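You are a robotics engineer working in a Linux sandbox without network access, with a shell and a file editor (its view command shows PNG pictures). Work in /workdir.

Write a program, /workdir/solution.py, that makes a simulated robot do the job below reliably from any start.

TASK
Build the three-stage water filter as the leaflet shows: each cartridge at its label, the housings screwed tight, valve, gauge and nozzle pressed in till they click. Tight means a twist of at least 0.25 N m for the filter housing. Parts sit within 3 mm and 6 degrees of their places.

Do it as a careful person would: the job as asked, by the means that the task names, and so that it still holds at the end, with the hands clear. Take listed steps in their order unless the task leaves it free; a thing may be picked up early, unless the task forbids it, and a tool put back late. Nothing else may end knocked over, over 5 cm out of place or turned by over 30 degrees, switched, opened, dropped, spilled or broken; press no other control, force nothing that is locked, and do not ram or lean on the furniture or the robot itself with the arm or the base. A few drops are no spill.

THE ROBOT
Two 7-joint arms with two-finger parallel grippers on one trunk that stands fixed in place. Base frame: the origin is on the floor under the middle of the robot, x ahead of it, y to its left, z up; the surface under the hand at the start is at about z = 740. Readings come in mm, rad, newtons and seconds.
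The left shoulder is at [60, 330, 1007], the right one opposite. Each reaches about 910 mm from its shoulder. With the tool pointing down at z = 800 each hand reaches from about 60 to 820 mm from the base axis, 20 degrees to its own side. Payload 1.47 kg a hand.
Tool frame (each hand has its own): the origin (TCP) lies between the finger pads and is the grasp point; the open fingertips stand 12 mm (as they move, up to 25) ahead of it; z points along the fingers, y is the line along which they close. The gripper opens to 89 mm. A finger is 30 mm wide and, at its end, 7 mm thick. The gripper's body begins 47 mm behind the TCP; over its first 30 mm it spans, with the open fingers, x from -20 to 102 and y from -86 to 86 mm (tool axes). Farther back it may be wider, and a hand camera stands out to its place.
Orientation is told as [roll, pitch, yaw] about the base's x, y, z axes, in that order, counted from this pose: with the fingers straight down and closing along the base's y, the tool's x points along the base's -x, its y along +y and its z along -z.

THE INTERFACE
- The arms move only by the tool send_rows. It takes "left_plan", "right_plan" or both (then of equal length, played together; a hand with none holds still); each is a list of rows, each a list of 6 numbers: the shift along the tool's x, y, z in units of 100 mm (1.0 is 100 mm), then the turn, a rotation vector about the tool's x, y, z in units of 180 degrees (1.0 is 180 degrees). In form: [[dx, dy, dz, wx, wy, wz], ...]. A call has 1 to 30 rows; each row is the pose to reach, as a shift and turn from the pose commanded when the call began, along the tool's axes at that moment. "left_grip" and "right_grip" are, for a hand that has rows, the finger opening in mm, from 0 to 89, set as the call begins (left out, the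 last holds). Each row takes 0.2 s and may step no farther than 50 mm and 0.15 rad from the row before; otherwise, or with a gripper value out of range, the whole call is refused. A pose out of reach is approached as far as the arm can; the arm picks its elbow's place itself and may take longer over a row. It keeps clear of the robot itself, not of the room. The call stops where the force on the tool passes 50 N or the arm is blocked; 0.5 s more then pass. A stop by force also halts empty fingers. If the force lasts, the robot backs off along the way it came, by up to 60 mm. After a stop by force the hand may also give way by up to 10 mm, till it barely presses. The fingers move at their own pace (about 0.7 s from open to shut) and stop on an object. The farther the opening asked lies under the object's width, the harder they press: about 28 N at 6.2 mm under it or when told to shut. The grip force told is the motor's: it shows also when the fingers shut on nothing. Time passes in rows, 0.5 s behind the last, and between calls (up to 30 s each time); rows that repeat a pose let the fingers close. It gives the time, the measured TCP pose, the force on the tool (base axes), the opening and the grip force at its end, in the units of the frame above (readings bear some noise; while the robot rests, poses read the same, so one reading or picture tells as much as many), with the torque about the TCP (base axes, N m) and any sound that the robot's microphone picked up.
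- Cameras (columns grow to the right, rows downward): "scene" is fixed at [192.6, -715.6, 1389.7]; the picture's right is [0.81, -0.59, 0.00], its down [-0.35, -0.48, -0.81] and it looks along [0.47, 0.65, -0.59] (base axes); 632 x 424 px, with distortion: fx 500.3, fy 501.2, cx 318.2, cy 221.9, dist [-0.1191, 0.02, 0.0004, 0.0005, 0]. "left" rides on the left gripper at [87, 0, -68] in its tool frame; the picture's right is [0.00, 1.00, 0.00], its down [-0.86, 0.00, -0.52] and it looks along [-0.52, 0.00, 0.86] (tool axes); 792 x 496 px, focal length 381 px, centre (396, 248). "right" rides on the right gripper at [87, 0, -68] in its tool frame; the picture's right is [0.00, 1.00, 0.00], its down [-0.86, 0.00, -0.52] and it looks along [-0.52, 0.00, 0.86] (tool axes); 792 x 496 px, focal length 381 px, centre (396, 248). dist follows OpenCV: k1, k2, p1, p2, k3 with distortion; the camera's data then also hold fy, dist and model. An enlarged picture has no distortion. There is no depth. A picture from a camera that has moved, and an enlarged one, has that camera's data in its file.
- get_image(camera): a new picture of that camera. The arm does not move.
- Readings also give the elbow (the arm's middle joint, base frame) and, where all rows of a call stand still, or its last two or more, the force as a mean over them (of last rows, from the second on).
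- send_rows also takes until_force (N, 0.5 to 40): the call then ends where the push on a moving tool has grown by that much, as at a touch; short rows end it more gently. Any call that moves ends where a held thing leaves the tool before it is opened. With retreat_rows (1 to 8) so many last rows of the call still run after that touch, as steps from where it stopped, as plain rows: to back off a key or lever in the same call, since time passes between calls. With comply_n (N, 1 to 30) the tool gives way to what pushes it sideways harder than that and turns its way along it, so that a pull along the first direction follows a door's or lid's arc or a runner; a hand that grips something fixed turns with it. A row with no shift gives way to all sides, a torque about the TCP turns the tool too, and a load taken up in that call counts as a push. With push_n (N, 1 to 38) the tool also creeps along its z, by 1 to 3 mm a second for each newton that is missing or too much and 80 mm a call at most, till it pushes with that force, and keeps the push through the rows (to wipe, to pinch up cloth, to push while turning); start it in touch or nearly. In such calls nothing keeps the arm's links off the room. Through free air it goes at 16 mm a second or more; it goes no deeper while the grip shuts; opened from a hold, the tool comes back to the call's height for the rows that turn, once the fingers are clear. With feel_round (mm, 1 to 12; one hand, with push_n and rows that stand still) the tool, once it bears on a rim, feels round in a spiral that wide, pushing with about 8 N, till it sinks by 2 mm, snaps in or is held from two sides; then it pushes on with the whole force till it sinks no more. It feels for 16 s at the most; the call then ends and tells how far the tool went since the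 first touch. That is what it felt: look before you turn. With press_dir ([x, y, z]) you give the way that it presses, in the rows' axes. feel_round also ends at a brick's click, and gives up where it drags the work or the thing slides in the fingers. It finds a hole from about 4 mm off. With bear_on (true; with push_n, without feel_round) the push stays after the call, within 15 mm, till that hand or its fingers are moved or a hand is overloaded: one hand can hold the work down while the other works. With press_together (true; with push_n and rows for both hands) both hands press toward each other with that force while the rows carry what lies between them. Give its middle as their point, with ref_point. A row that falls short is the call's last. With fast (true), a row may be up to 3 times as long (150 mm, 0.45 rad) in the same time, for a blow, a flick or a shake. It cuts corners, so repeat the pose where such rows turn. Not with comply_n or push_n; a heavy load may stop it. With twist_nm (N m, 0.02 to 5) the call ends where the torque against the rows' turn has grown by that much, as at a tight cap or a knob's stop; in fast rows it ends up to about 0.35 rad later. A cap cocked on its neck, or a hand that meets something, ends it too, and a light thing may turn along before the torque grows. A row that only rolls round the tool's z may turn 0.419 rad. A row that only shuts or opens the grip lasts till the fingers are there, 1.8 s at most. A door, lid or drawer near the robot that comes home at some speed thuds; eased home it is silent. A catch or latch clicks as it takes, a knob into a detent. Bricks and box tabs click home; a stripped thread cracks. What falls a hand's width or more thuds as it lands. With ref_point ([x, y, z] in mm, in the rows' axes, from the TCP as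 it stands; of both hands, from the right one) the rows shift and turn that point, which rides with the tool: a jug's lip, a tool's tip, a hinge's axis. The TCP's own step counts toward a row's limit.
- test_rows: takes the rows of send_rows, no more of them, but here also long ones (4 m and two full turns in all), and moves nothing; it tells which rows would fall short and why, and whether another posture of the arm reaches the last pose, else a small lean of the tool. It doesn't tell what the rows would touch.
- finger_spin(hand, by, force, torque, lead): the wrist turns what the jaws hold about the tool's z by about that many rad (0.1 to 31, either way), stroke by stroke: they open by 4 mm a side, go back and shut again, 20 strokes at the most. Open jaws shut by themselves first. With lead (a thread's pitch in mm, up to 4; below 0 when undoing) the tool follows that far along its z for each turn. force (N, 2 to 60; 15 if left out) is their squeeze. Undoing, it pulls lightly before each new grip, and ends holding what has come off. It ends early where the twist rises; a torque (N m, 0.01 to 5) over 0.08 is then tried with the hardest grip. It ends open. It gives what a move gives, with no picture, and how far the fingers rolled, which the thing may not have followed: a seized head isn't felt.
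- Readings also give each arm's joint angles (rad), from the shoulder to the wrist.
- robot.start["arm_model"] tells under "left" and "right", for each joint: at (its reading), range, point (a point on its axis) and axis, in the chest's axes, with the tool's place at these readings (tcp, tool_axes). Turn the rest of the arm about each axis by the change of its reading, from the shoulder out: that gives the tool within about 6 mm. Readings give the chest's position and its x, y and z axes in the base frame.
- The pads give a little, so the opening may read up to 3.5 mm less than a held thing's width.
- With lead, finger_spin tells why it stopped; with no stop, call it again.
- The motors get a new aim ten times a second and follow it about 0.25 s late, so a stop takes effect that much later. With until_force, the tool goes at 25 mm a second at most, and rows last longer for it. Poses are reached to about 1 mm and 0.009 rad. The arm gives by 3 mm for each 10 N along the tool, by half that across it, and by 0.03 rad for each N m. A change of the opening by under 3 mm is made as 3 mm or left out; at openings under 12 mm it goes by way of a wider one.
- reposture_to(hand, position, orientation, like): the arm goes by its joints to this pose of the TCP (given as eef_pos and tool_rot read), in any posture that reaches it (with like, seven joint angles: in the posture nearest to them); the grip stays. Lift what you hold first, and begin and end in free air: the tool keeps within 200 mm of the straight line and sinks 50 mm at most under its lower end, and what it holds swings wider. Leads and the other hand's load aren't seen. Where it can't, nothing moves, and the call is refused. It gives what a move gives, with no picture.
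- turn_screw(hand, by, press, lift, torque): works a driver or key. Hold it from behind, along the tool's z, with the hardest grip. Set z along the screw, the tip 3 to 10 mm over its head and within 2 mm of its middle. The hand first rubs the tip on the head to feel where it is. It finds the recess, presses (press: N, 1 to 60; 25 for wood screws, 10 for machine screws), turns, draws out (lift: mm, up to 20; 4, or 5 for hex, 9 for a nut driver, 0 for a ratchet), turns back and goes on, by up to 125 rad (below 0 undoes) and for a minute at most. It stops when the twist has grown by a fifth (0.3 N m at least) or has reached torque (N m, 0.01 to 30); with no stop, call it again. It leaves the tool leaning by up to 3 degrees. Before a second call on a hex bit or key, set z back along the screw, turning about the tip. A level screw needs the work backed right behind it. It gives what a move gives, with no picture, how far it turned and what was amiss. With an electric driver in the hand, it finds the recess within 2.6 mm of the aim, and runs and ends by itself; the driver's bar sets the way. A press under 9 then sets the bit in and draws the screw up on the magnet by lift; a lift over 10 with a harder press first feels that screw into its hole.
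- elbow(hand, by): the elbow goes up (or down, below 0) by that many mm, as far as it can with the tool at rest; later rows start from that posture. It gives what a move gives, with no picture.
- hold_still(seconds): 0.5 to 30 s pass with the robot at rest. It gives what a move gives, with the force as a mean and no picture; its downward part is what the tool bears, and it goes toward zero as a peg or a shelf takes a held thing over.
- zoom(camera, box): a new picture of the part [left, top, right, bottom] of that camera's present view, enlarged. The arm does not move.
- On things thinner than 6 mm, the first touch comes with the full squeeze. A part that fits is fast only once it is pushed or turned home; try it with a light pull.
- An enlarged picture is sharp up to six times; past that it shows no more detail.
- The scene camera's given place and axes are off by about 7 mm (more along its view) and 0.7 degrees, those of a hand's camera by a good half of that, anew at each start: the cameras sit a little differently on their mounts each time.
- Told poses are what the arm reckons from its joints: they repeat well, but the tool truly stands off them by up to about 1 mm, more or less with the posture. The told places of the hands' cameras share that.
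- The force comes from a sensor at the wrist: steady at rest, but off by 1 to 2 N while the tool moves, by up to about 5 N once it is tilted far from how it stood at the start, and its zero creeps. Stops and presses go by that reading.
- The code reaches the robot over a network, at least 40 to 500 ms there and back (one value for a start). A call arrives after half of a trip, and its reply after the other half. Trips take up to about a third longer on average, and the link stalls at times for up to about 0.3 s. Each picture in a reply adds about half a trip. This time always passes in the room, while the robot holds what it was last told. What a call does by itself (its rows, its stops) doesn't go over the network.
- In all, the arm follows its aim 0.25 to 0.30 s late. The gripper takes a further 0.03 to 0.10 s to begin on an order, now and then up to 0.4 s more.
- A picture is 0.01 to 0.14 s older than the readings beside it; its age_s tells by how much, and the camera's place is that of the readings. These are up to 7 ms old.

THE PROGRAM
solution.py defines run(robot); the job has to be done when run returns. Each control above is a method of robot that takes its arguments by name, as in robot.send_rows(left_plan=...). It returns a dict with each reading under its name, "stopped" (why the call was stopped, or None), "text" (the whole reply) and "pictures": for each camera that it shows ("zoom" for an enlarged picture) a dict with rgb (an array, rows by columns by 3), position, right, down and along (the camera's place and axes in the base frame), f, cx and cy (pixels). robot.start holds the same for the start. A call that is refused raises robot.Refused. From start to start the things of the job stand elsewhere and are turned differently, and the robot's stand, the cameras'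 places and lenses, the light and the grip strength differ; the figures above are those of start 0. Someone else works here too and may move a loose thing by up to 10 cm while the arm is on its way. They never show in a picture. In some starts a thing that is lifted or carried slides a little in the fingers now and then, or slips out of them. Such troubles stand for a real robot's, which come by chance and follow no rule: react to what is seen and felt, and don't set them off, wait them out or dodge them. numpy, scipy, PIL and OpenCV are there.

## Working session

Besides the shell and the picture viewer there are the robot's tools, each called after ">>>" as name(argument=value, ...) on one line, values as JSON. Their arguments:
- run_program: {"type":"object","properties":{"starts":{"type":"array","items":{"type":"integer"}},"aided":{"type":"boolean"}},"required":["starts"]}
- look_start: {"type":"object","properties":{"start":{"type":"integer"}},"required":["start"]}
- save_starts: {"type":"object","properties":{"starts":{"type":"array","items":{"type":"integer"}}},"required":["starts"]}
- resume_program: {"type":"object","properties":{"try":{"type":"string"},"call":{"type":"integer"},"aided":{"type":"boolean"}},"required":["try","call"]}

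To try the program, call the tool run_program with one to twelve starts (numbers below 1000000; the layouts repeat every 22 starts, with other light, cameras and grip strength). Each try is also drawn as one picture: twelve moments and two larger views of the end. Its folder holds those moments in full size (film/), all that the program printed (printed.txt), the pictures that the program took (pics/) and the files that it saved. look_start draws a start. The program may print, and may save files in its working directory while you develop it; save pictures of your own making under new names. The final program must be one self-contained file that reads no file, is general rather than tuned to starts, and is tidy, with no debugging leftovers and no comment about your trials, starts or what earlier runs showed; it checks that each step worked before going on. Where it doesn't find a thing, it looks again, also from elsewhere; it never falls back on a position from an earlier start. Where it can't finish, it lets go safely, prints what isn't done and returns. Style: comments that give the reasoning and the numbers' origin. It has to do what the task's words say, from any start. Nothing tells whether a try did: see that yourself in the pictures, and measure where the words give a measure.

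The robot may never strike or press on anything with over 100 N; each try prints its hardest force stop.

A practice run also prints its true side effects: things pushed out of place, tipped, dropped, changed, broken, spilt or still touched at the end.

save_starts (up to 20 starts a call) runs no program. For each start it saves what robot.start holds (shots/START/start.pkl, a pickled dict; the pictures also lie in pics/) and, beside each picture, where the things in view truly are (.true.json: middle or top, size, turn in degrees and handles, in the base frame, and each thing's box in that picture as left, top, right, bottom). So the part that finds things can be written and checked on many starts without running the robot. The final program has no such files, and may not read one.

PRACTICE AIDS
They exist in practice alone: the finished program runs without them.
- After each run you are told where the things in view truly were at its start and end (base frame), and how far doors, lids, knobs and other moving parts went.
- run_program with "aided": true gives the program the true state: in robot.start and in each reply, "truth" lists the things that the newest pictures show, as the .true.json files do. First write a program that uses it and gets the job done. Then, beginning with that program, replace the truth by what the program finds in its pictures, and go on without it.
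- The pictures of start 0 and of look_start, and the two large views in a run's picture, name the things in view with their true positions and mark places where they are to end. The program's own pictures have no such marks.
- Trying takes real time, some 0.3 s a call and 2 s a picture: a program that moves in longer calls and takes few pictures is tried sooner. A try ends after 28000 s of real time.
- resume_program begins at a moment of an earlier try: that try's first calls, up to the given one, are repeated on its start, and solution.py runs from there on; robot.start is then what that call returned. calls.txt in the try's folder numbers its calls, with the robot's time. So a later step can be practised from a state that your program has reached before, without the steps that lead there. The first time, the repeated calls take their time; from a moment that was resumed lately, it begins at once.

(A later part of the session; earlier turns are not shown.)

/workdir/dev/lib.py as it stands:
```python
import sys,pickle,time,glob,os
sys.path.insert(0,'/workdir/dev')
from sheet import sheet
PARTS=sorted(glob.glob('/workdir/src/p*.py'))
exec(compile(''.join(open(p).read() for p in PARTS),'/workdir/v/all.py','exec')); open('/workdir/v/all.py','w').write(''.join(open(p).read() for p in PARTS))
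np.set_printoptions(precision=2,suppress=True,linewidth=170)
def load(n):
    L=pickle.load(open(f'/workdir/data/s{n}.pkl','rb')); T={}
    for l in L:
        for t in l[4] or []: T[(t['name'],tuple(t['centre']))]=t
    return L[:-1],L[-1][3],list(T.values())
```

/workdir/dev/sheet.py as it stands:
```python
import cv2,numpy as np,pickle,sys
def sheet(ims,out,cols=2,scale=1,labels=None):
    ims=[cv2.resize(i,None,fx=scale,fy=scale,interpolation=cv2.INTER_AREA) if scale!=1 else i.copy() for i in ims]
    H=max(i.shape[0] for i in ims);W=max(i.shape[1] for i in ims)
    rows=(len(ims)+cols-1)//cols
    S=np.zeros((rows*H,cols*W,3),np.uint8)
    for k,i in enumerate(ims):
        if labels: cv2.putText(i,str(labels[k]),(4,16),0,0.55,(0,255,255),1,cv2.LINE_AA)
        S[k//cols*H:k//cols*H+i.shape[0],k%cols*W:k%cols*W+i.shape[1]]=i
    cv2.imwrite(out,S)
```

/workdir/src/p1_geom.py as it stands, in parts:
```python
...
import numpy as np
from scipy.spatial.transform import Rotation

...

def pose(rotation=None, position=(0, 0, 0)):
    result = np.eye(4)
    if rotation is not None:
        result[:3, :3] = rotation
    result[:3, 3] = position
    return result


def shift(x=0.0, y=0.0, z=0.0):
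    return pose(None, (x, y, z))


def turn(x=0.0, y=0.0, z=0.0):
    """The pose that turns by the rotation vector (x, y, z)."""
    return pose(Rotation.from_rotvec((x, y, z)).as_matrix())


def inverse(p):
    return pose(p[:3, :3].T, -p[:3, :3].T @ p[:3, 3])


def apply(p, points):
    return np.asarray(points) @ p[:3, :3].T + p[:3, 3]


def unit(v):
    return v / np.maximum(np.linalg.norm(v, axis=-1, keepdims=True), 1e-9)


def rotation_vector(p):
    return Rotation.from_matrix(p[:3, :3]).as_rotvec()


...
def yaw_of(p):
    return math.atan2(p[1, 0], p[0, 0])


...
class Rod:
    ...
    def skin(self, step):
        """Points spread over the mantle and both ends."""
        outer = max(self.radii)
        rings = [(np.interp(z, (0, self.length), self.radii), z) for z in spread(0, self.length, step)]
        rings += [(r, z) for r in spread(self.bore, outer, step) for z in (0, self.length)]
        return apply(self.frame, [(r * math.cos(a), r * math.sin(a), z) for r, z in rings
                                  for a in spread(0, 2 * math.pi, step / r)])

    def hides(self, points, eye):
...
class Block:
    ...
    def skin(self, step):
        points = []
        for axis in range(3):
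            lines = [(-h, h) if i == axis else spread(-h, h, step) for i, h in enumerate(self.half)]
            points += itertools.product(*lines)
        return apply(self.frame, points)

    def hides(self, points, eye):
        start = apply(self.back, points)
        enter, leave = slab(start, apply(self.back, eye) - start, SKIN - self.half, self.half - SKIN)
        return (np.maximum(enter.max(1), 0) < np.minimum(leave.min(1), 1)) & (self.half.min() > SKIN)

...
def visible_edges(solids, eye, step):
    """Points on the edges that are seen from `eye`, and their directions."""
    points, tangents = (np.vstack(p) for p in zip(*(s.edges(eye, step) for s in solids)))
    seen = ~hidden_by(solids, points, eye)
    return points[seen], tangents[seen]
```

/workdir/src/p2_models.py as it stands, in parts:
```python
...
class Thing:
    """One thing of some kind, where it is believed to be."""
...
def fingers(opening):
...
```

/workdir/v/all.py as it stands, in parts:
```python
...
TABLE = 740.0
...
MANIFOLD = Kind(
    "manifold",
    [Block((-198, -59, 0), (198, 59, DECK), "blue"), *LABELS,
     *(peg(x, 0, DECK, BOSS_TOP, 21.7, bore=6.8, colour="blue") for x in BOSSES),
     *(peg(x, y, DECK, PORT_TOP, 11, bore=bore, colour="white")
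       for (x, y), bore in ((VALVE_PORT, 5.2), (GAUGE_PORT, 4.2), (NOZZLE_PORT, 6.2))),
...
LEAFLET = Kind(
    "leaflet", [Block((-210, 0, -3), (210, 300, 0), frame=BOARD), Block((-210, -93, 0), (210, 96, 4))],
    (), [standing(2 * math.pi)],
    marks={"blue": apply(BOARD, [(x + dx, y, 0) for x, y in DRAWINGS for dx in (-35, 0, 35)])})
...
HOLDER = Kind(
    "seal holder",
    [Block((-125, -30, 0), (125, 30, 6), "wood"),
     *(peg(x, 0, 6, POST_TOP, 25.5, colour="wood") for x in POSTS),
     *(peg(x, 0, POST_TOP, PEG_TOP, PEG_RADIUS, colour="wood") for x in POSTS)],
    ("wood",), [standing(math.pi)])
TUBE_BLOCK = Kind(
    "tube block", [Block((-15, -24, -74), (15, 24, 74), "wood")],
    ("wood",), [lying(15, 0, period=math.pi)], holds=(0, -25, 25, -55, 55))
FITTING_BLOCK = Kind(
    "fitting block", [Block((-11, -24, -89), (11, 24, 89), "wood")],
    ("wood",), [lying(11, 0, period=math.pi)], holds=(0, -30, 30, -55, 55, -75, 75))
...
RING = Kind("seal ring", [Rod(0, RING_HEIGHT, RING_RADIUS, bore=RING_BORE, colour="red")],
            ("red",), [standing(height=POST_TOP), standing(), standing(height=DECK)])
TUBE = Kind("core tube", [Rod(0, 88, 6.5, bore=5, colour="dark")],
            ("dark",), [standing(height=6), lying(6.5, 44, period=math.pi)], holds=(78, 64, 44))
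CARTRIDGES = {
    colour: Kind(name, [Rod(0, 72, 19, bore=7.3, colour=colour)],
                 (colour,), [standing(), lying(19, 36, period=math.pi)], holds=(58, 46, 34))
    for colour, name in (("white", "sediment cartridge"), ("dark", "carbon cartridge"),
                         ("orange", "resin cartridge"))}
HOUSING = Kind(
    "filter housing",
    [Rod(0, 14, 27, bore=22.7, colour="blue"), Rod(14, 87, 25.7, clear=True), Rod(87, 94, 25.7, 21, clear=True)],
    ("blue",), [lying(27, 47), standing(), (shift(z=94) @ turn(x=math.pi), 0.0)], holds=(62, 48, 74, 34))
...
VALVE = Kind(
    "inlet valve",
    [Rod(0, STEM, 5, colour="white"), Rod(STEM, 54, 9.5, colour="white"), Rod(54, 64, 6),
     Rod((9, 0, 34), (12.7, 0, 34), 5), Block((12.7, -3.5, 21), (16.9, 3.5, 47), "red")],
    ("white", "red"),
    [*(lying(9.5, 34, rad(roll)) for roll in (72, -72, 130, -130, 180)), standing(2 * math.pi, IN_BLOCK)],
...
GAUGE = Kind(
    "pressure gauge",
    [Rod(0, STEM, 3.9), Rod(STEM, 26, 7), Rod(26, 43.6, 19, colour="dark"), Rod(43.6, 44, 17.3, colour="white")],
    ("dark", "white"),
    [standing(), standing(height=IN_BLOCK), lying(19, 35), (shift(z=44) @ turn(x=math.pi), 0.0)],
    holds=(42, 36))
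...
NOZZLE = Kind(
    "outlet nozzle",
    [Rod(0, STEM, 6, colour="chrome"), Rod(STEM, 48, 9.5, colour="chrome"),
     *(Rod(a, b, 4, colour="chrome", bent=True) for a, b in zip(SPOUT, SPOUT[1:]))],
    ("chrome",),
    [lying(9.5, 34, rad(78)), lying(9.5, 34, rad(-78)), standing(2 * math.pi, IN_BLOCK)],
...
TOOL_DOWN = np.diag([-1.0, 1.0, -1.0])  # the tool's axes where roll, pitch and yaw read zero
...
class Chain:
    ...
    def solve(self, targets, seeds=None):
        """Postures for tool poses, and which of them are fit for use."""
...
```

```bash
cd /workdir
cat > src/p4_vision.py <<'EOF'

# ---------------------------------------------------------------------------
# Seeing. Colours suggest where a thing may be; its model's edges, matched with
# the edges in the pictures, then say whether and exactly where it is there.
# ---------------------------------------------------------------------------

FAINT = 5.0  # grey levels per pixel: an edge this steep counts half; the grain makes about 1.5
TRIALS = np.random.default_rng(0).normal(size=(2500, 6)) * (np.arange(2500) > 0)[:, None]
CELL = 4.0   # mm, of the plan of the table on which colours are gathered


def ramp(values, zero, one):
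    return np.clip((values - zero) / (one - zero), 0, 1)


def twist(x):
    return shift(*x[:3]) @ turn(*x[3:])


class View:
    """One picture of a hand's camera."""

    def __init__(self, picture, arm):
        self.arm, self.tool, self.opening = arm, arm.pose, round(arm.opening)
        axes = np.column_stack([picture[name] for name in ("right", "down", "along")])
        self.told = pose(Rotation.from_matrix(axes).as_matrix(), picture["position"])
        self.focal, self.centre = picture["f"], np.array([picture["cx"], picture["cy"]]) - 0.5
        rgb = cv2.GaussianBlur(picture["rgb"].astype(np.float32), (0, 0), 0.8)
        # Most of what is not strongly coloured is the grey table, which gives light and colour cast away.
        some = rgb[::4, ::4].reshape(-1, 3)
        plain = some[(some.min(1) > 0.78 * some.max(1)) & (some.max(1) > 70)]
        rgb /= np.median(plain, axis=0) if len(plain) > 300 else 130
        self.size = rgb.shape[1::-1]
        self.colours = self.sort_colours(rgb)
        grey = rgb.mean(2, keepdims=True)
        vivid = 75 * (grey + 1.5 * (rgb - grey))  # edges between colours are trusted more than those of shadows
        self.slopes = [cv2.Sobel(vivid, -1, *order, scale=1 / 8) for order in ((1, 0), (0, 1))]
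        self.align()

    @staticmethod
    def sort_colours(rgb):
        """How well each pixel passes for each colour. The table is (1, 1, 1); the bounds are
        those between which the parts stay from deep shade to glare."""
        light = rgb.mean(2)
        warm, cold = ((rgb[..., i] - rgb[..., 1]) / (3 * light + 0.1) for i in (0, 2))
        hue, depth = np.degrees(np.arctan2(cold, warm)), np.hypot(warm, cold)
        plain = ramp(depth, 0.09, 0.05)
        contrast = cv2.morphologyEx(light, cv2.MORPH_GRADIENT, np.ones((5, 5)))

        def hues(low, high, least):
            return ramp(hue, low - 7, low) * ramp(hue, high + 7, high) * ramp(depth, least / 2, least)

        colours = {"blue": hues(95, 145, 0.11), "red": hues(-15, 12, 0.13), "orange": hues(-50, -24, 0.2),
                   "wood": hues(-64, -32, 0.07) * ramp(depth, 0.26, 0.19),
                   "white": plain * ramp(light, 1.1, 1.35), "dark": plain * ramp(light, 0.85, 0.6),
                   "chrome": plain * ramp(contrast, 0.15, 0.45), "table": ramp(depth, 0.07, 0.04) * ramp(light, 0.3, 0.5)}
        return {name: (255 * share).astype(np.uint8) for name, share in colours.items()}

    def align(self):
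        """Takes on the camera's mounting as it is known now."""
        self.frame = self.told @ self.arm.mounting
        self.back, self.eye = inverse(self.frame), self.frame[:3, 3]
        self.free = 1 - self.outline(fingers(self.opening), self.tool, 4)

    def project(self, points):
        local = apply(self.back, points)
        return self.centre + self.focal * local[:, :2] / np.maximum(local[:, 2:], 1), local[:, 2]

    def outline(self, solids, where, margin):
        """The pixels that solids cover, and `margin` pixels round them."""
        mask = np.zeros(self.size[::-1], np.uint8)
        for solid in solids:
            pixels, depth = self.project(apply(where, solid.edges(apply(inverse(where), self.eye), 6)[0]))
            if (depth > 10).sum() > 2:
                cv2.fillConvexPoly(mask, cv2.convexHull(pixels[depth > 10].round().astype(np.int32)), 1)
        return cv2.dilate(mask, np.ones((2 * margin + 1,) * 2))

    def sample(self, image, pixels):
        pixels = np.float32(pixels).reshape(len(pixels), -1, 2)
        return cv2.remap(image, pixels, None, cv2.INTER_LINEAR)

    def sees(self, points, things=()):
        pixels, depth = self.project(points)
        seen = (depth > 20) & (pixels > 4).all(1) & (pixels < np.array(self.size) - 5).all(1)
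        seen[seen] = self.free[tuple(pixels[seen, ::-1].round().astype(int).T)] > 0
        for thing in things:
            seen[seen] = ~thing.hides(points[seen], self.eye)
        return seen

    def on_plan(self, image, height, corner, cells):
        """An image of this view as it falls on a level plane, in cells from `corner` on."""
        lens = np.array([[self.focal, 0, self.centre[0]], [0, self.focal, self.centre[1]], [0, 0, 1]])
        plane = np.array([[CELL, 0, corner[0]], [0, CELL, corner[1]], [0, 0, height], [0, 0, 1]])
        return cv2.warpPerspective(image, lens @ self.back[:3] @ plane, tuple(cells),
                                   flags=cv2.WARP_INVERSE_MAP | cv2.INTER_LINEAR)


class Edges:
    """A thing's visible edges in one view, and what the picture shows across each of their points."""

    def __init__(self, thing, view, others):
        self.view = view
        step = max(1.5, thing.kind.radius / 40, 4 * np.linalg.norm(thing.middle - view.eye) / view.focal)
        points, tangents = visible_edges(thing.kind.solids, apply(inverse(thing.pose), view.eye), step)
        points = apply(thing.pose, points)
        seen = view.sees(points, others)
        self.points, tangents = points[seen], tangents[seen] @ thing.pose[:3, :3].T
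        self.pixels, depth = view.project(self.points)
        motion = (view.focal * view.back[:2, :3] - (self.pixels - view.centre)[..., None] * view.back[2, :3])
        motion /= depth[:, None, None]
        self.normals = unit((motion @ tangents[..., None])[..., 0])[:, ::-1] * (1, -1)
        self.pixels_per_mm = (self.normals[:, None] @ motion)[:, 0]

    def slopes(self, frame):
        """By how many pixels each point moves across its edge with a twist in the given frame."""
        linear = self.pixels_per_mm @ frame[:3, :3]
        return np.hstack([linear, np.cross(apply(inverse(frame), self.points), linear)])

    def crests(self, reach):
        """For each point and each pixel up to `reach` across its edge: how clear an edge runs
        there alongside it (0 to 1), and its exact distance."""
        offsets = np.arange(-reach - 1, reach + 2)
        if not len(self.points):
            return np.zeros((2, 0, 2 * reach + 1))
        spots = self.pixels[:, None] + offsets[:, None] * self.normals[:, None]
        gx, gy = (self.view.sample(image, spots) for image in self.view.slopes)
        nx, ny = self.normals.T[..., None, None]
        across = np.linalg.norm(gx * nx + gy * ny, axis=2)
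        steep = np.maximum(across - 2 * np.linalg.norm(gx * ny - gy * nx, axis=2), 0)[:, 1:-1]
        before, here, after = across[:, :-2], across[:, 1:-1], across[:, 2:]
        clear = ((here >= before) & (here > after)) * steep ** 2 / (steep ** 2 + FAINT ** 2)
        return clear, offsets[1:-1] + np.clip((after - before) / np.maximum(4 * here - 2 * (before + after), 1e-6), -0.5, 0.5)

    def nearest(self, reach):
        """The distance to the best edge within `reach` of each point, and its weight."""
        clear, distance = self.crests(reach)
        best = (clear * np.exp(-0.5 * (distance / (0.6 * reach)) ** 2)).argmax(1)[:, None]
        return np.take_along_axis(distance, best, 1)[:, 0], np.take_along_axis(clear, best, 1)[:, 0]


def best_views(thing, views, others, count=3):
    """The views that show a thing largest."""
    some = thing.skin[::len(thing.kind.skin) // 30]
    worth = [view.sees(some, others).mean() / np.linalg.norm(thing.middle - view.eye) for view in views]
    return [views[i] for i in np.argsort(worth)[::-1][:count] if worth[i] > 0.3 * max(worth)]


def robust_step(slopes, distances, weights, so_far, scale):
    """A least-squares step, in units of the prior's spread, that ignores stray edges. As the
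    errors of neighbouring points go together, each counts as if it were 2 pixels unsure."""
    step = np.zeros(len(so_far))
    for _ in range(5):
        weighted = slopes.T * weights / (1 + ((distances - slopes @ step) / scale) ** 2) / 2 ** 2
        step = np.linalg.solve(weighted @ slopes + np.eye(len(step)), weighted @ distances - so_far)
    return step


def fit(thing, views, others, doubt, frame=None, rough=False):
    """Moves a thing's pose onto its edges in the views. `doubt` is the spread of the pose so far,
    as a twist in `frame` (if left out: the base's axes, at the thing's middle)."""
    frame = shift(*thing.middle) if frame is None else frame
    start, doubt, total = inverse(frame) @ thing.pose, np.array(doubt, float), np.zeros(6)
    others = [other for other in others if other is not thing]
    # First all points vote on many trial poses: that is not misled by highlights and stripes.
    for share, reach in ((1, 0),) if rough else ((1, 0), (0.35, 0), (0, 3), (0, 2)):
        edges = [Edges(thing, view, others) for view in views]
        if sum(len(e.points) for e in edges) < 10:
            return
        slopes = np.vstack([e.slopes(frame @ shift(*total[:3] * doubt[:3])) for e in edges]) * doubt
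        if share:
            blur = share * np.percentile(np.linalg.norm(slopes, axis=1), 80)
            reach = int(min(2.5 * blur, 50)) + 2
            clear = np.vstack([e.crests(reach)[0] for e in edges])
            width = max(1.5, 0.3 * blur)
            votes = grey_dilation(clear, structure=-(np.arange(-int(width), int(width) + 1)[None] / (width + 1)) ** 2)
            trials, few = share * TRIALS * (doubt > 0), slice(None, None, len(slopes) // 250 + 1)
            places = np.clip(np.rint(slopes[few] @ trials.T).astype(int) + reach, 0, 2 * reach)
            tally = np.take_along_axis(votes[few], places, 1).mean(0) - 0.005 * ((total + trials) ** 2).sum(1)
            total = total + trials[tally.argmax()]
        else:
            distances, weights = (np.concatenate(part) for part in zip(*(e.nearest(reach) for e in edges)))
            total = total + robust_step(slopes, distances, weights, total, reach / 3)
        thing.pose = frame @ twist(total * doubt) @ start


def likeness(thing, views, others):
    """How well the views bear a thing out, by edges and by colours (each 0 to 1), or None if too
    little of it is in sight."""
    others = [other for other in others if other is not thing]
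    edges, colours = [], {colour: [] for colour in thing.kind.marks}
    for view in views:
        distances, weights = Edges(thing, view, others).nearest(3)
        edges += list(weights * ramp(np.abs(distances), 2.5, 1))
        for colour, marks in thing.kind.marks.items():
            points = apply(thing.pose, marks)
            points = points[view.sees(points, [thing, *others])]
            if len(points):
                colours[colour] += list(view.sample(view.colours[colour], view.project(points)[0])[:, 0] / 255)
    colours = [np.mean(shares) for shares in colours.values() if len(shares) > 5]
    return (np.mean(edges), np.mean(colours)) if len(edges) > 15 and colours else None


def merit(thing, views, others):
    edges, colours = likeness(thing, views, others) or (0, 0)
    return edges * math.sqrt(colours)


def calibrate(arm, manifold, views):
    """Finds how a hand's camera really sits, from views of the manifold from several sides.
    The priors are the 4 mm and 0.4 degrees by which the mounting is said to be off."""
    doubt, total = np.array([4, 4, 4, 0.007, 0.007, 0.007, 5, 5, 0, 0, 0, 0.02]), np.zeros(12)
    frame = manifold.pose
    for reach in (14, 10, 6, 4, 3, 2, 2):
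        edges = [Edges(manifold, view, ()) for view in views]
        slopes = np.vstack([np.hstack([-e.slopes(e.view.frame), e.slopes(manifold.pose)]) for e in edges])
        distances, weights = (np.concatenate(part) for part in zip(*(e.nearest(reach) for e in edges)))
        total += robust_step(slopes * doubt, distances, weights, total, reach / 3)
        arm.mounting, manifold.pose = twist((total * doubt)[:6]), frame @ twist((total * doubt)[6:])
        for view in views:
            view.align()


class Plan:
    """The colours that several views show over a part of the table, seen from above."""

    def __init__(self, views, known, low, high):
        self.views, self.known = views, known
        self.corner = np.array(low, float)
        self.cells = np.ceil((np.array(high) - low) / CELL).astype(int)
        self.pictures, self.levels = {}, {}

    def unexplained(self, view, colour):
        """The pixels of a colour, leaving out those that known things account for."""
        if (view, colour) not in self.pictures:
            counts = view.free.copy()
            for thing in self.known:
                solids = [s for s in thing.kind.solids if s.colour == colour or colour == "chrome"
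                          or thing.kind in (LEAFLET, RING) and colour != "wood"]
                if solids:
                    counts &= 1 - view.outline(solids, thing.pose, 3)
            self.pictures[view, colour] = np.dstack([view.colours[colour] * counts / np.float32(255), counts])
        return self.pictures[view, colour]

    def share(self, colour, height):
        """For each cell, the share of the views that show a colour at that height above it."""
        level = 8 * round(height / 8)
        if (colour, level) not in self.levels:
            both = sum(view.on_plan(self.unexplained(view, colour), level, self.corner, self.cells) for view in self.views)
            self.levels[colour, level] = both[..., 0] / (both[..., 1] + 0.3)
        return self.levels[colour, level]

    def table(self):
        """The outline of the table's top: the largest grey patch."""
        grey = cv2.morphologyEx(np.uint8(self.share("table", TABLE) > 0.55), cv2.MORPH_OPEN, np.ones((7, 7)))
        patch = max(cv2.findContours(grey, cv2.RETR_EXTERNAL, cv2.CHAIN_APPROX_SIMPLE)[0], key=cv2.contourArea)
        return np.float32(cv2.convexHull(patch)[:, 0] * CELL + self.corner)

    def suspects(self, kind, rest, period, table):
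        """Poses in one kind of rest at which a thing's colours show, the likeliest first."""
        allowed = np.zeros(self.cells[::-1], np.uint8)
        cv2.fillConvexPoly(allowed, np.int32((table - self.corner) / CELL), 1)
        allowed = cv2.erode(allowed, np.ones((5, 5)))
        found, steps = [], 72 if kind.radius > 100 else 24
        for yaw in np.arange(0, period - 0.01, 2 * math.pi / steps) if period else (0,):
            placed, tally = shift(z=TABLE) @ turn(z=yaw) @ rest, 1
            for colour, marks in kind.marks.items():
                points = apply(placed, marks[np.linspace(0, len(marks) - 1, min(len(marks), 30)).astype(int)])
                tally = tally * sum(np.roll(self.share(colour, z), (-round(y / CELL), -round(x / CELL)), (0, 1))
                                    for x, y, z in points) / len(points)
            tally = tally * allowed
            rows, columns = np.nonzero((tally == cv2.dilate(tally, np.ones((7, 7)))) & (tally > 0.01))
            found += [(tally[r, c], shift(*self.corner + CELL * np.array([c, r])) @ placed) for r, c in zip(rows, columns)]
        found.sort(key=lambda pair: -pair[0])
        return [where for tally, where in found[:24 if period else 6] if tally > 0.35 * found[0][0]]

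    def search(self, kind, table):
        """The best match for a kind of thing that is not one of the known things, and its merit."""
        tried = []
        for rest, period in kind.rests:
            turning = (0.03 if kind.radius > 100 else 0.12) * bool(period)
            for where in self.suspects(kind, rest, period, table):
                thing = Thing(kind, where)
                if not any((other.distance(thing.skin) < -1).mean() > 0.35 for other in self.known):
                    views = best_views(thing, self.views, self.known, 2)
                    fit(thing, views, self.known, (5, 5, 0, 0, 0, turning), rough=True)
                    tried.append((merit(thing, views, self.known), thing, turning))
        best = 0, None
        for _, thing, turning in sorted(tried, key=lambda entry: -entry[0])[:5]:
            views = best_views(thing, self.views, self.known, 4)
            fit(thing, views, self.known, (2, 2, 0, 0, 0, turning / 2))
            best = max(best, (merit(thing, views, self.known), thing), key=lambda pair: pair[0])
        return best
EOF
sed -i 's/^from scipy.spatial.transform import Rotation/from scipy.ndimage import grey_dilation\nfrom scipy.spatial.transform import Rotation/' src/p1_geom.py
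cat >> dev/lib.py <<'EOF'
class FakeArm:
    def __init__(s,h): s.name=h; s.mounting=np.eye(4)
def views_of(L):
    arms={h:FakeArm(h) for h in('left','right')}; V=[]
    for tag,h,p,r,_ in L:
        a=arms[h]; a.pose=pose(Rotation.from_euler('xyz',r[h+'_tool_rot']).as_matrix()@TOOL_DOWN,r[h+'_eef_pos']); a.opening=r[h+'_grip_width']
        v=View(p,a); v.tag=tag; v.rgb=p['rgb']; V.append(v)
    return arms,V
def draw(v,things,crop=None,zoom=1):
    im=np.ascontiguousarray(v.rgb[...,::-1]).copy()
    if zoom!=1: im=cv2.resize(im,None,fx=zoom,fy=zoom,interpolation=cv2.INTER_CUBIC)
    for t in things:
        e=Edges(t,v,[o for o in things if o is not t]); d,w=e.nearest(3)
        for u,dd,ww in zip(e.pixels,d,w):
            u=(u+.5)*zoom-.5; cv2.circle(im,(int(u[0]*16),int(u[1]*16)),14,(0,255,0) if ww>.4 and abs(dd)<1.5 else (255,0,255),-1,cv2.LINE_AA,4)
    if crop is not None:
        c=(v.project(np.array([crop[0]]))[0][0]*zoom).astype(int); h=crop[1]
        im=cv2.copyMakeBorder(im,2*h,2*h,2*h,2*h,0); c=np.clip(c,-h,np.array(v.size)*zoom+h-1).astype(int)+2*h; im=im[c[1]-h:c[1]+h,c[0]-h:c[0]+h].copy()
    return im
EOF
cat > dev/t1.py <<'EOF'
exec(open('/workdir/dev/lib.py').read())
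ORDER=[LEAFLET,HOLDER,TUBE_BLOCK,FITTING_BLOCK,RING,RING,RING,TUBE,TUBE,TUBE,*CARTRIDGES.values(),HOUSING,HOUSING,HOUSING,VALVE,GAUGE,NOZZLE]
def world(n,verbose=True):
    t0=time.time(); L,st,T=load(n); arms,V=views_of(L); S=[v for v in V if v.tag=='survey']
    LOW,HIGH=(150,-1050),(1150,1050)
    P=Plan(S,[],LOW,HIGH); table=P.table(); m,M=P.search(MANIFOLD,table); s=f'{n}: M {m:.2f} {M.pose[:2,3]} {math.degrees(yaw_of(M.pose)):.2f}'
    for h,a in arms.items():
        vs=[v for v in V if v.arm is a]; calibrate(a,M,vs); s+=f' | {h[0]} {a.mounting[:3,3].round(1)} {np.degrees(rotation_vector(a.mounting)).round(1)} M{M.pose[:2,3].round(1)}'
    print(s,'table',table.min(0),table.max(0)); known=[M]; s='   '
    for k in ORDER:
        m,t=Plan(S,known,LOW,HIGH).search(k,table)
        if t is None: s+=f' {k.name[:6]}:NONE'; continue
        known.append(t); c=[np.linalg.norm(np.array(x['centre'])-t.middle) for x in T if x['name']==k.name]
        e=min(c) if c else -1
        s+=f' {k.name[-4:]}:{m:.2f}'+(f'({e:.0f}!)' if e>3 else '')
    print(s,f'{time.time()-t0:.0f}s',flush=True)
    pickle.dump(([(t.kind.name,t.pose) for t in known],table,{h:a.mounting for h,a in arms.items()}),open(f'/workdir/data/w{n}.pkl','wb'))
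    return V,known
if __name__=='__main__':
    for n in map(int,sys.argv[1:]): V,known=world(n)
    sheet([draw(v,known) for v in (V[2],V[6],V[8],V[-1])],'/workdir/v/a.png',cols=2,scale=1)
EOF
python3 dev/t1.py 5
```

```text
5: M 0.33 [637.01 -25.08] -90.21 | l [ 0.3 -4.9 -3.6] [-0.5  0.1  0.1] M[638.9 -27.6] | r [ 0.3  1.  -9.8] [ 0.3 -0.1 -0.4] M[639.6 -30. ] table [ 210. -642.] [1078.  594.]
    flet:0.51(3!) lder:0.53 lock:0.57(292!) lock:0.27(279!) ring:0.83 ring:0.82 ring:0.81 tube:0.18(251!) tube:0.37(400!) tube:0.22(49!) idge:0.11(437!) idge:0.52(3!) idge:0.66 sing:0.29 sing:0.28(3!) sing:0.27(4!) alve:0.36 auge:0.16(118!) zzle:0.13(22!) 24s
```

```bash
cd /workdir && python3 - <<'EOF'
s=open('src/p4_vision.py').read()
a=s.index('def calibrate'); b=s.index('class Plan')
s=s[:a]+'''def calibrate(arms, manifold, views):
    """Finds how the hands' cameras really sit, from views of the manifold from several sides.
    The priors are the 4 mm and 0.4 degrees by which their mountings are said to be off."""
    doubt = np.array([(4, 4, 4, 0.007, 0.007, 0.007)] * len(arms) + [(10, 10, 0, 0, 0, 0.03)])
    total, frame = np.zeros(doubt.size), manifold.pose
    for reach in (16, 12, 8, 6, 4, 3, 2, 2):
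        edges = [Edges(manifold, view, ()) for view in views]
        slopes = np.vstack([np.hstack([-e.slopes(e.view.frame) * (e.view.arm is arm) for arm in arms]
                                      + [e.slopes(manifold.pose)]) for e in edges])
        distances, weights = (np.concatenate(part) for part in zip(*(e.nearest(reach) for e in edges)))
        total += robust_step(slopes * doubt.ravel(), distances, weights, total, reach / 3)
        twists = total.reshape(-1, 6) * doubt
        manifold.pose = frame @ twist(twists[-1])
        for arm, error in zip(arms, twists):
            arm.mounting = twist(error)
        for view in views:
            view.align()


'''+s[b:]
open('src/p4_vision.py','w').write(s)
s=open('dev/t1.py').read()
s=s.replace("HOLDER,TUBE_BLOCK,FITTING_BLOCK","HOLDER,FITTING_BLOCK,TUBE_BLOCK")
s=s.replace("""    for h,a in arms.items():
        vs=[v for v in V if v.arm is a]; calibrate(a,M,vs); s+=f' | {h[0]} {a.mounting[:3,3].round(1)} {np.degrees(rotation_vector(a.mounting)).round(1)} M{M.pose[:2,3].round(1)}'
""","""    calibrate(list(arms.values()),M,V); s+=f' -> {M.pose[:2,3]} {math.degrees(yaw_of(M.pose)):.2f} {likeness(M,V,[])[0]:.2f}'
    for h,a in arms.items(): s+=f' | {a.mounting[:3,3].round(1)} {np.degrees(rotation_vector(a.mounting)).round(1)}'
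""")
open('dev/t1.py','w').write(s)
EOF
python3 dev/t1.py 5
```

```text
5: M 0.33 [637.01 -25.08] -90.21 -> [639.79 -29.34] -90.00 0.73 | [ 0.9 -5.4 -3.3] [-0.5  0.3  0.1] | [  0.2   0.6 -10. ] [ 0.3 -0.1 -0.3] table [ 210. -642.] [1078.  594.]
    flet:0.56 lder:0.52 lock:0.78 lock:0.55 ring:0.83 ring:0.82 ring:0.81 tube:0.44(305!) tube:0.21(146!) tube:0.21(570!) idge:0.14(435!) idge:0.56 idge:0.65 sing:0.30 sing:0.29 sing:0.27 alve:0.39 auge:0.20(312!) zzle:0.22(5!) 29s
```

View /workdir/v/a.png

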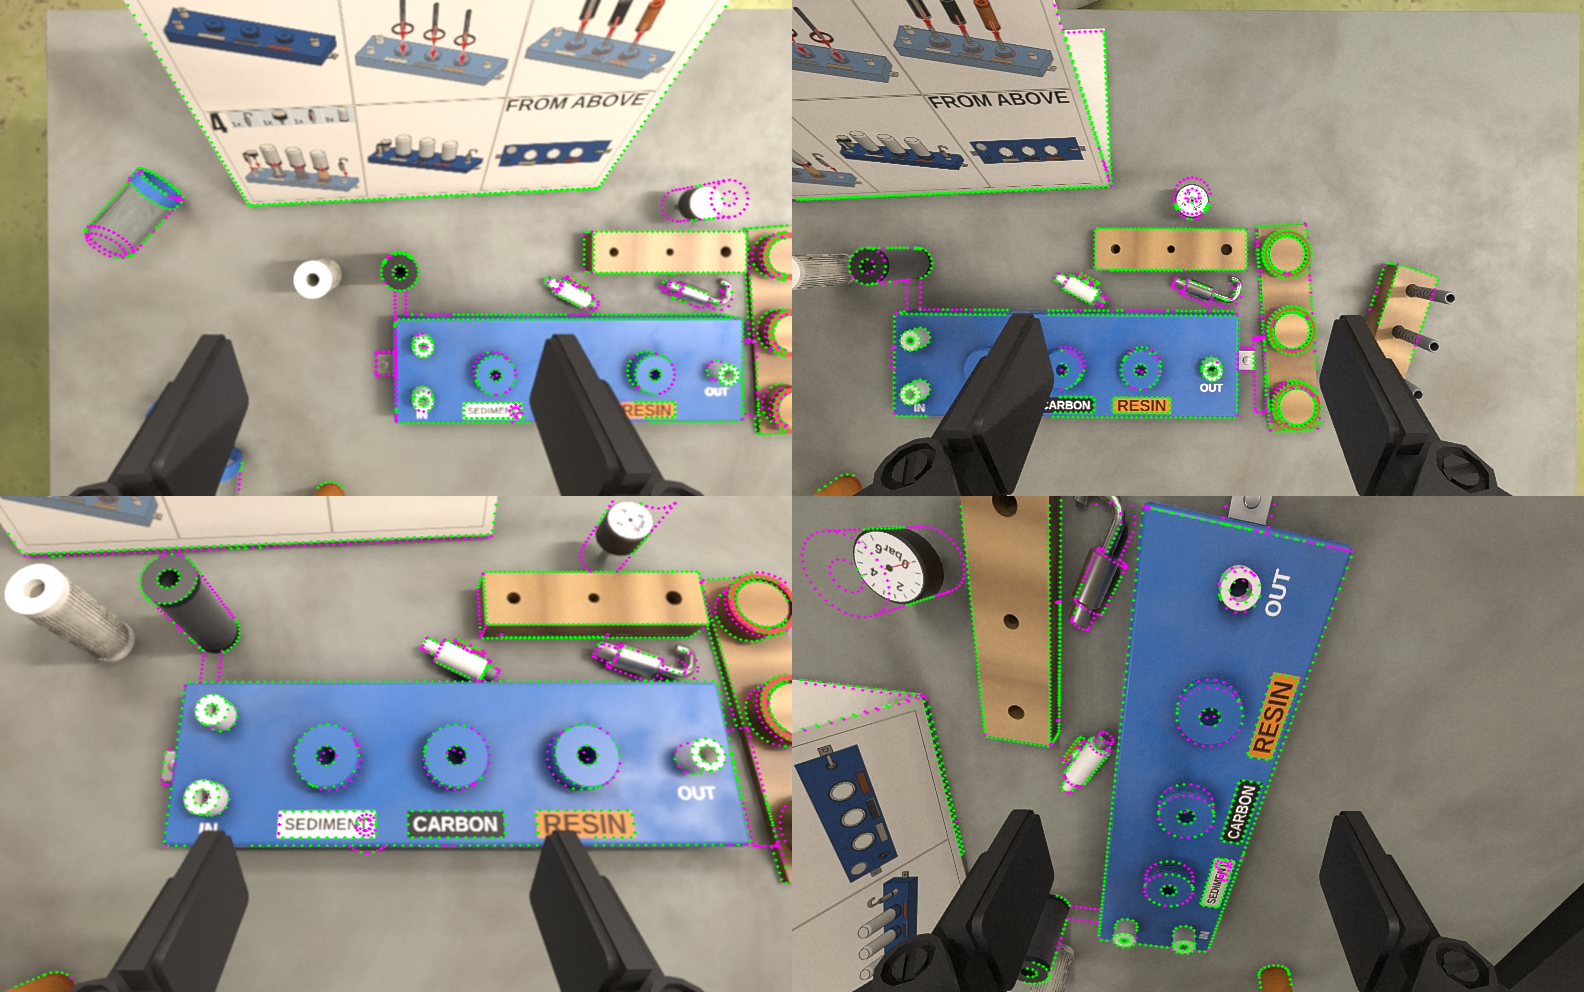

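```bash
cd /workdir && cat > dev/t2.py <<'EOF'
exec(open('/workdir/dev/lib.py').read())
KINDS={k.name:k for k in [MANIFOLD,LEAFLET,HOLDER,FITTING_BLOCK,TUBE_BLOCK,RING,TUBE,*CARTRIDGES.values(),HOUSING,VALVE,GAUGE,NOZZLE]}
def state(n):
    L,st,T=load(n); arms,V=views_of(L); K,table,m=pickle.load(open(f'/workdir/data/w{n}.pkl','rb'))
    for h in arms: arms[h].mounting=m[h]
    for v in V: v.align()
    return V,[Thing(KINDS[k],p) for k,p in K],table,T,st
EOF
python3 - <<'EOF'
exec(open('/workdir/dev/t2.py').read())
V,K,table,T,st=state(5); S=V[:8]
P=Plan(S,K[:8],(400,-600),(1000,600))
ims=[cv2.cvtColor(np.uint8(255*np.clip(P.share(c,z),0,1)).T.copy(),cv2.COLOR_GRAY2BGR) for c,z in (('white',812),('white',784),('dark',812),('dark',748),('chrome',748),('chrome',800))]
ims+=[cv2.resize(cv2.cvtColor(V[i].colours[c],cv2.COLOR_GRAY2BGR),(300,150)) for i,c in((2,'white'),(2,'dark'),(2,'chrome'),(6,'white'),(6,'dark'),(6,'chrome'))]
sheet(ims,'v/a.png',cols=3,scale=1.7)
t=Thing(CARTRIDGES['white'],shift(748,253,740)); vs=best_views(t,S,K[:8],4); print([S.index(v) for v in vs],[likeness(t,[v],K[:8]) for v in vs])
print([w[:3,3] for w in P.suspects(t.kind,*t.kind.rests[0],table)])
EOF
```

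```text
[2, 1, 6, 3] [(np.float64(0.7183755858967664), np.float64(0.2556123898834896)), (np.float64(0.6315363312427217), np.float64(0.22047737054910654)), (np.float64(0.3328800906536567), np.float64(0.018769063180827883)), (np.float64(0.4155527242036658), np.float64(0.002337612569457751))]
[array([ 820., -176.,  740.]), array([596.,  60., 740.]), array([744., 260., 740.]), array([ 452., -556.,  740.]), array([720., -20., 740.]), array([ 468., -556.,  740.])]
```

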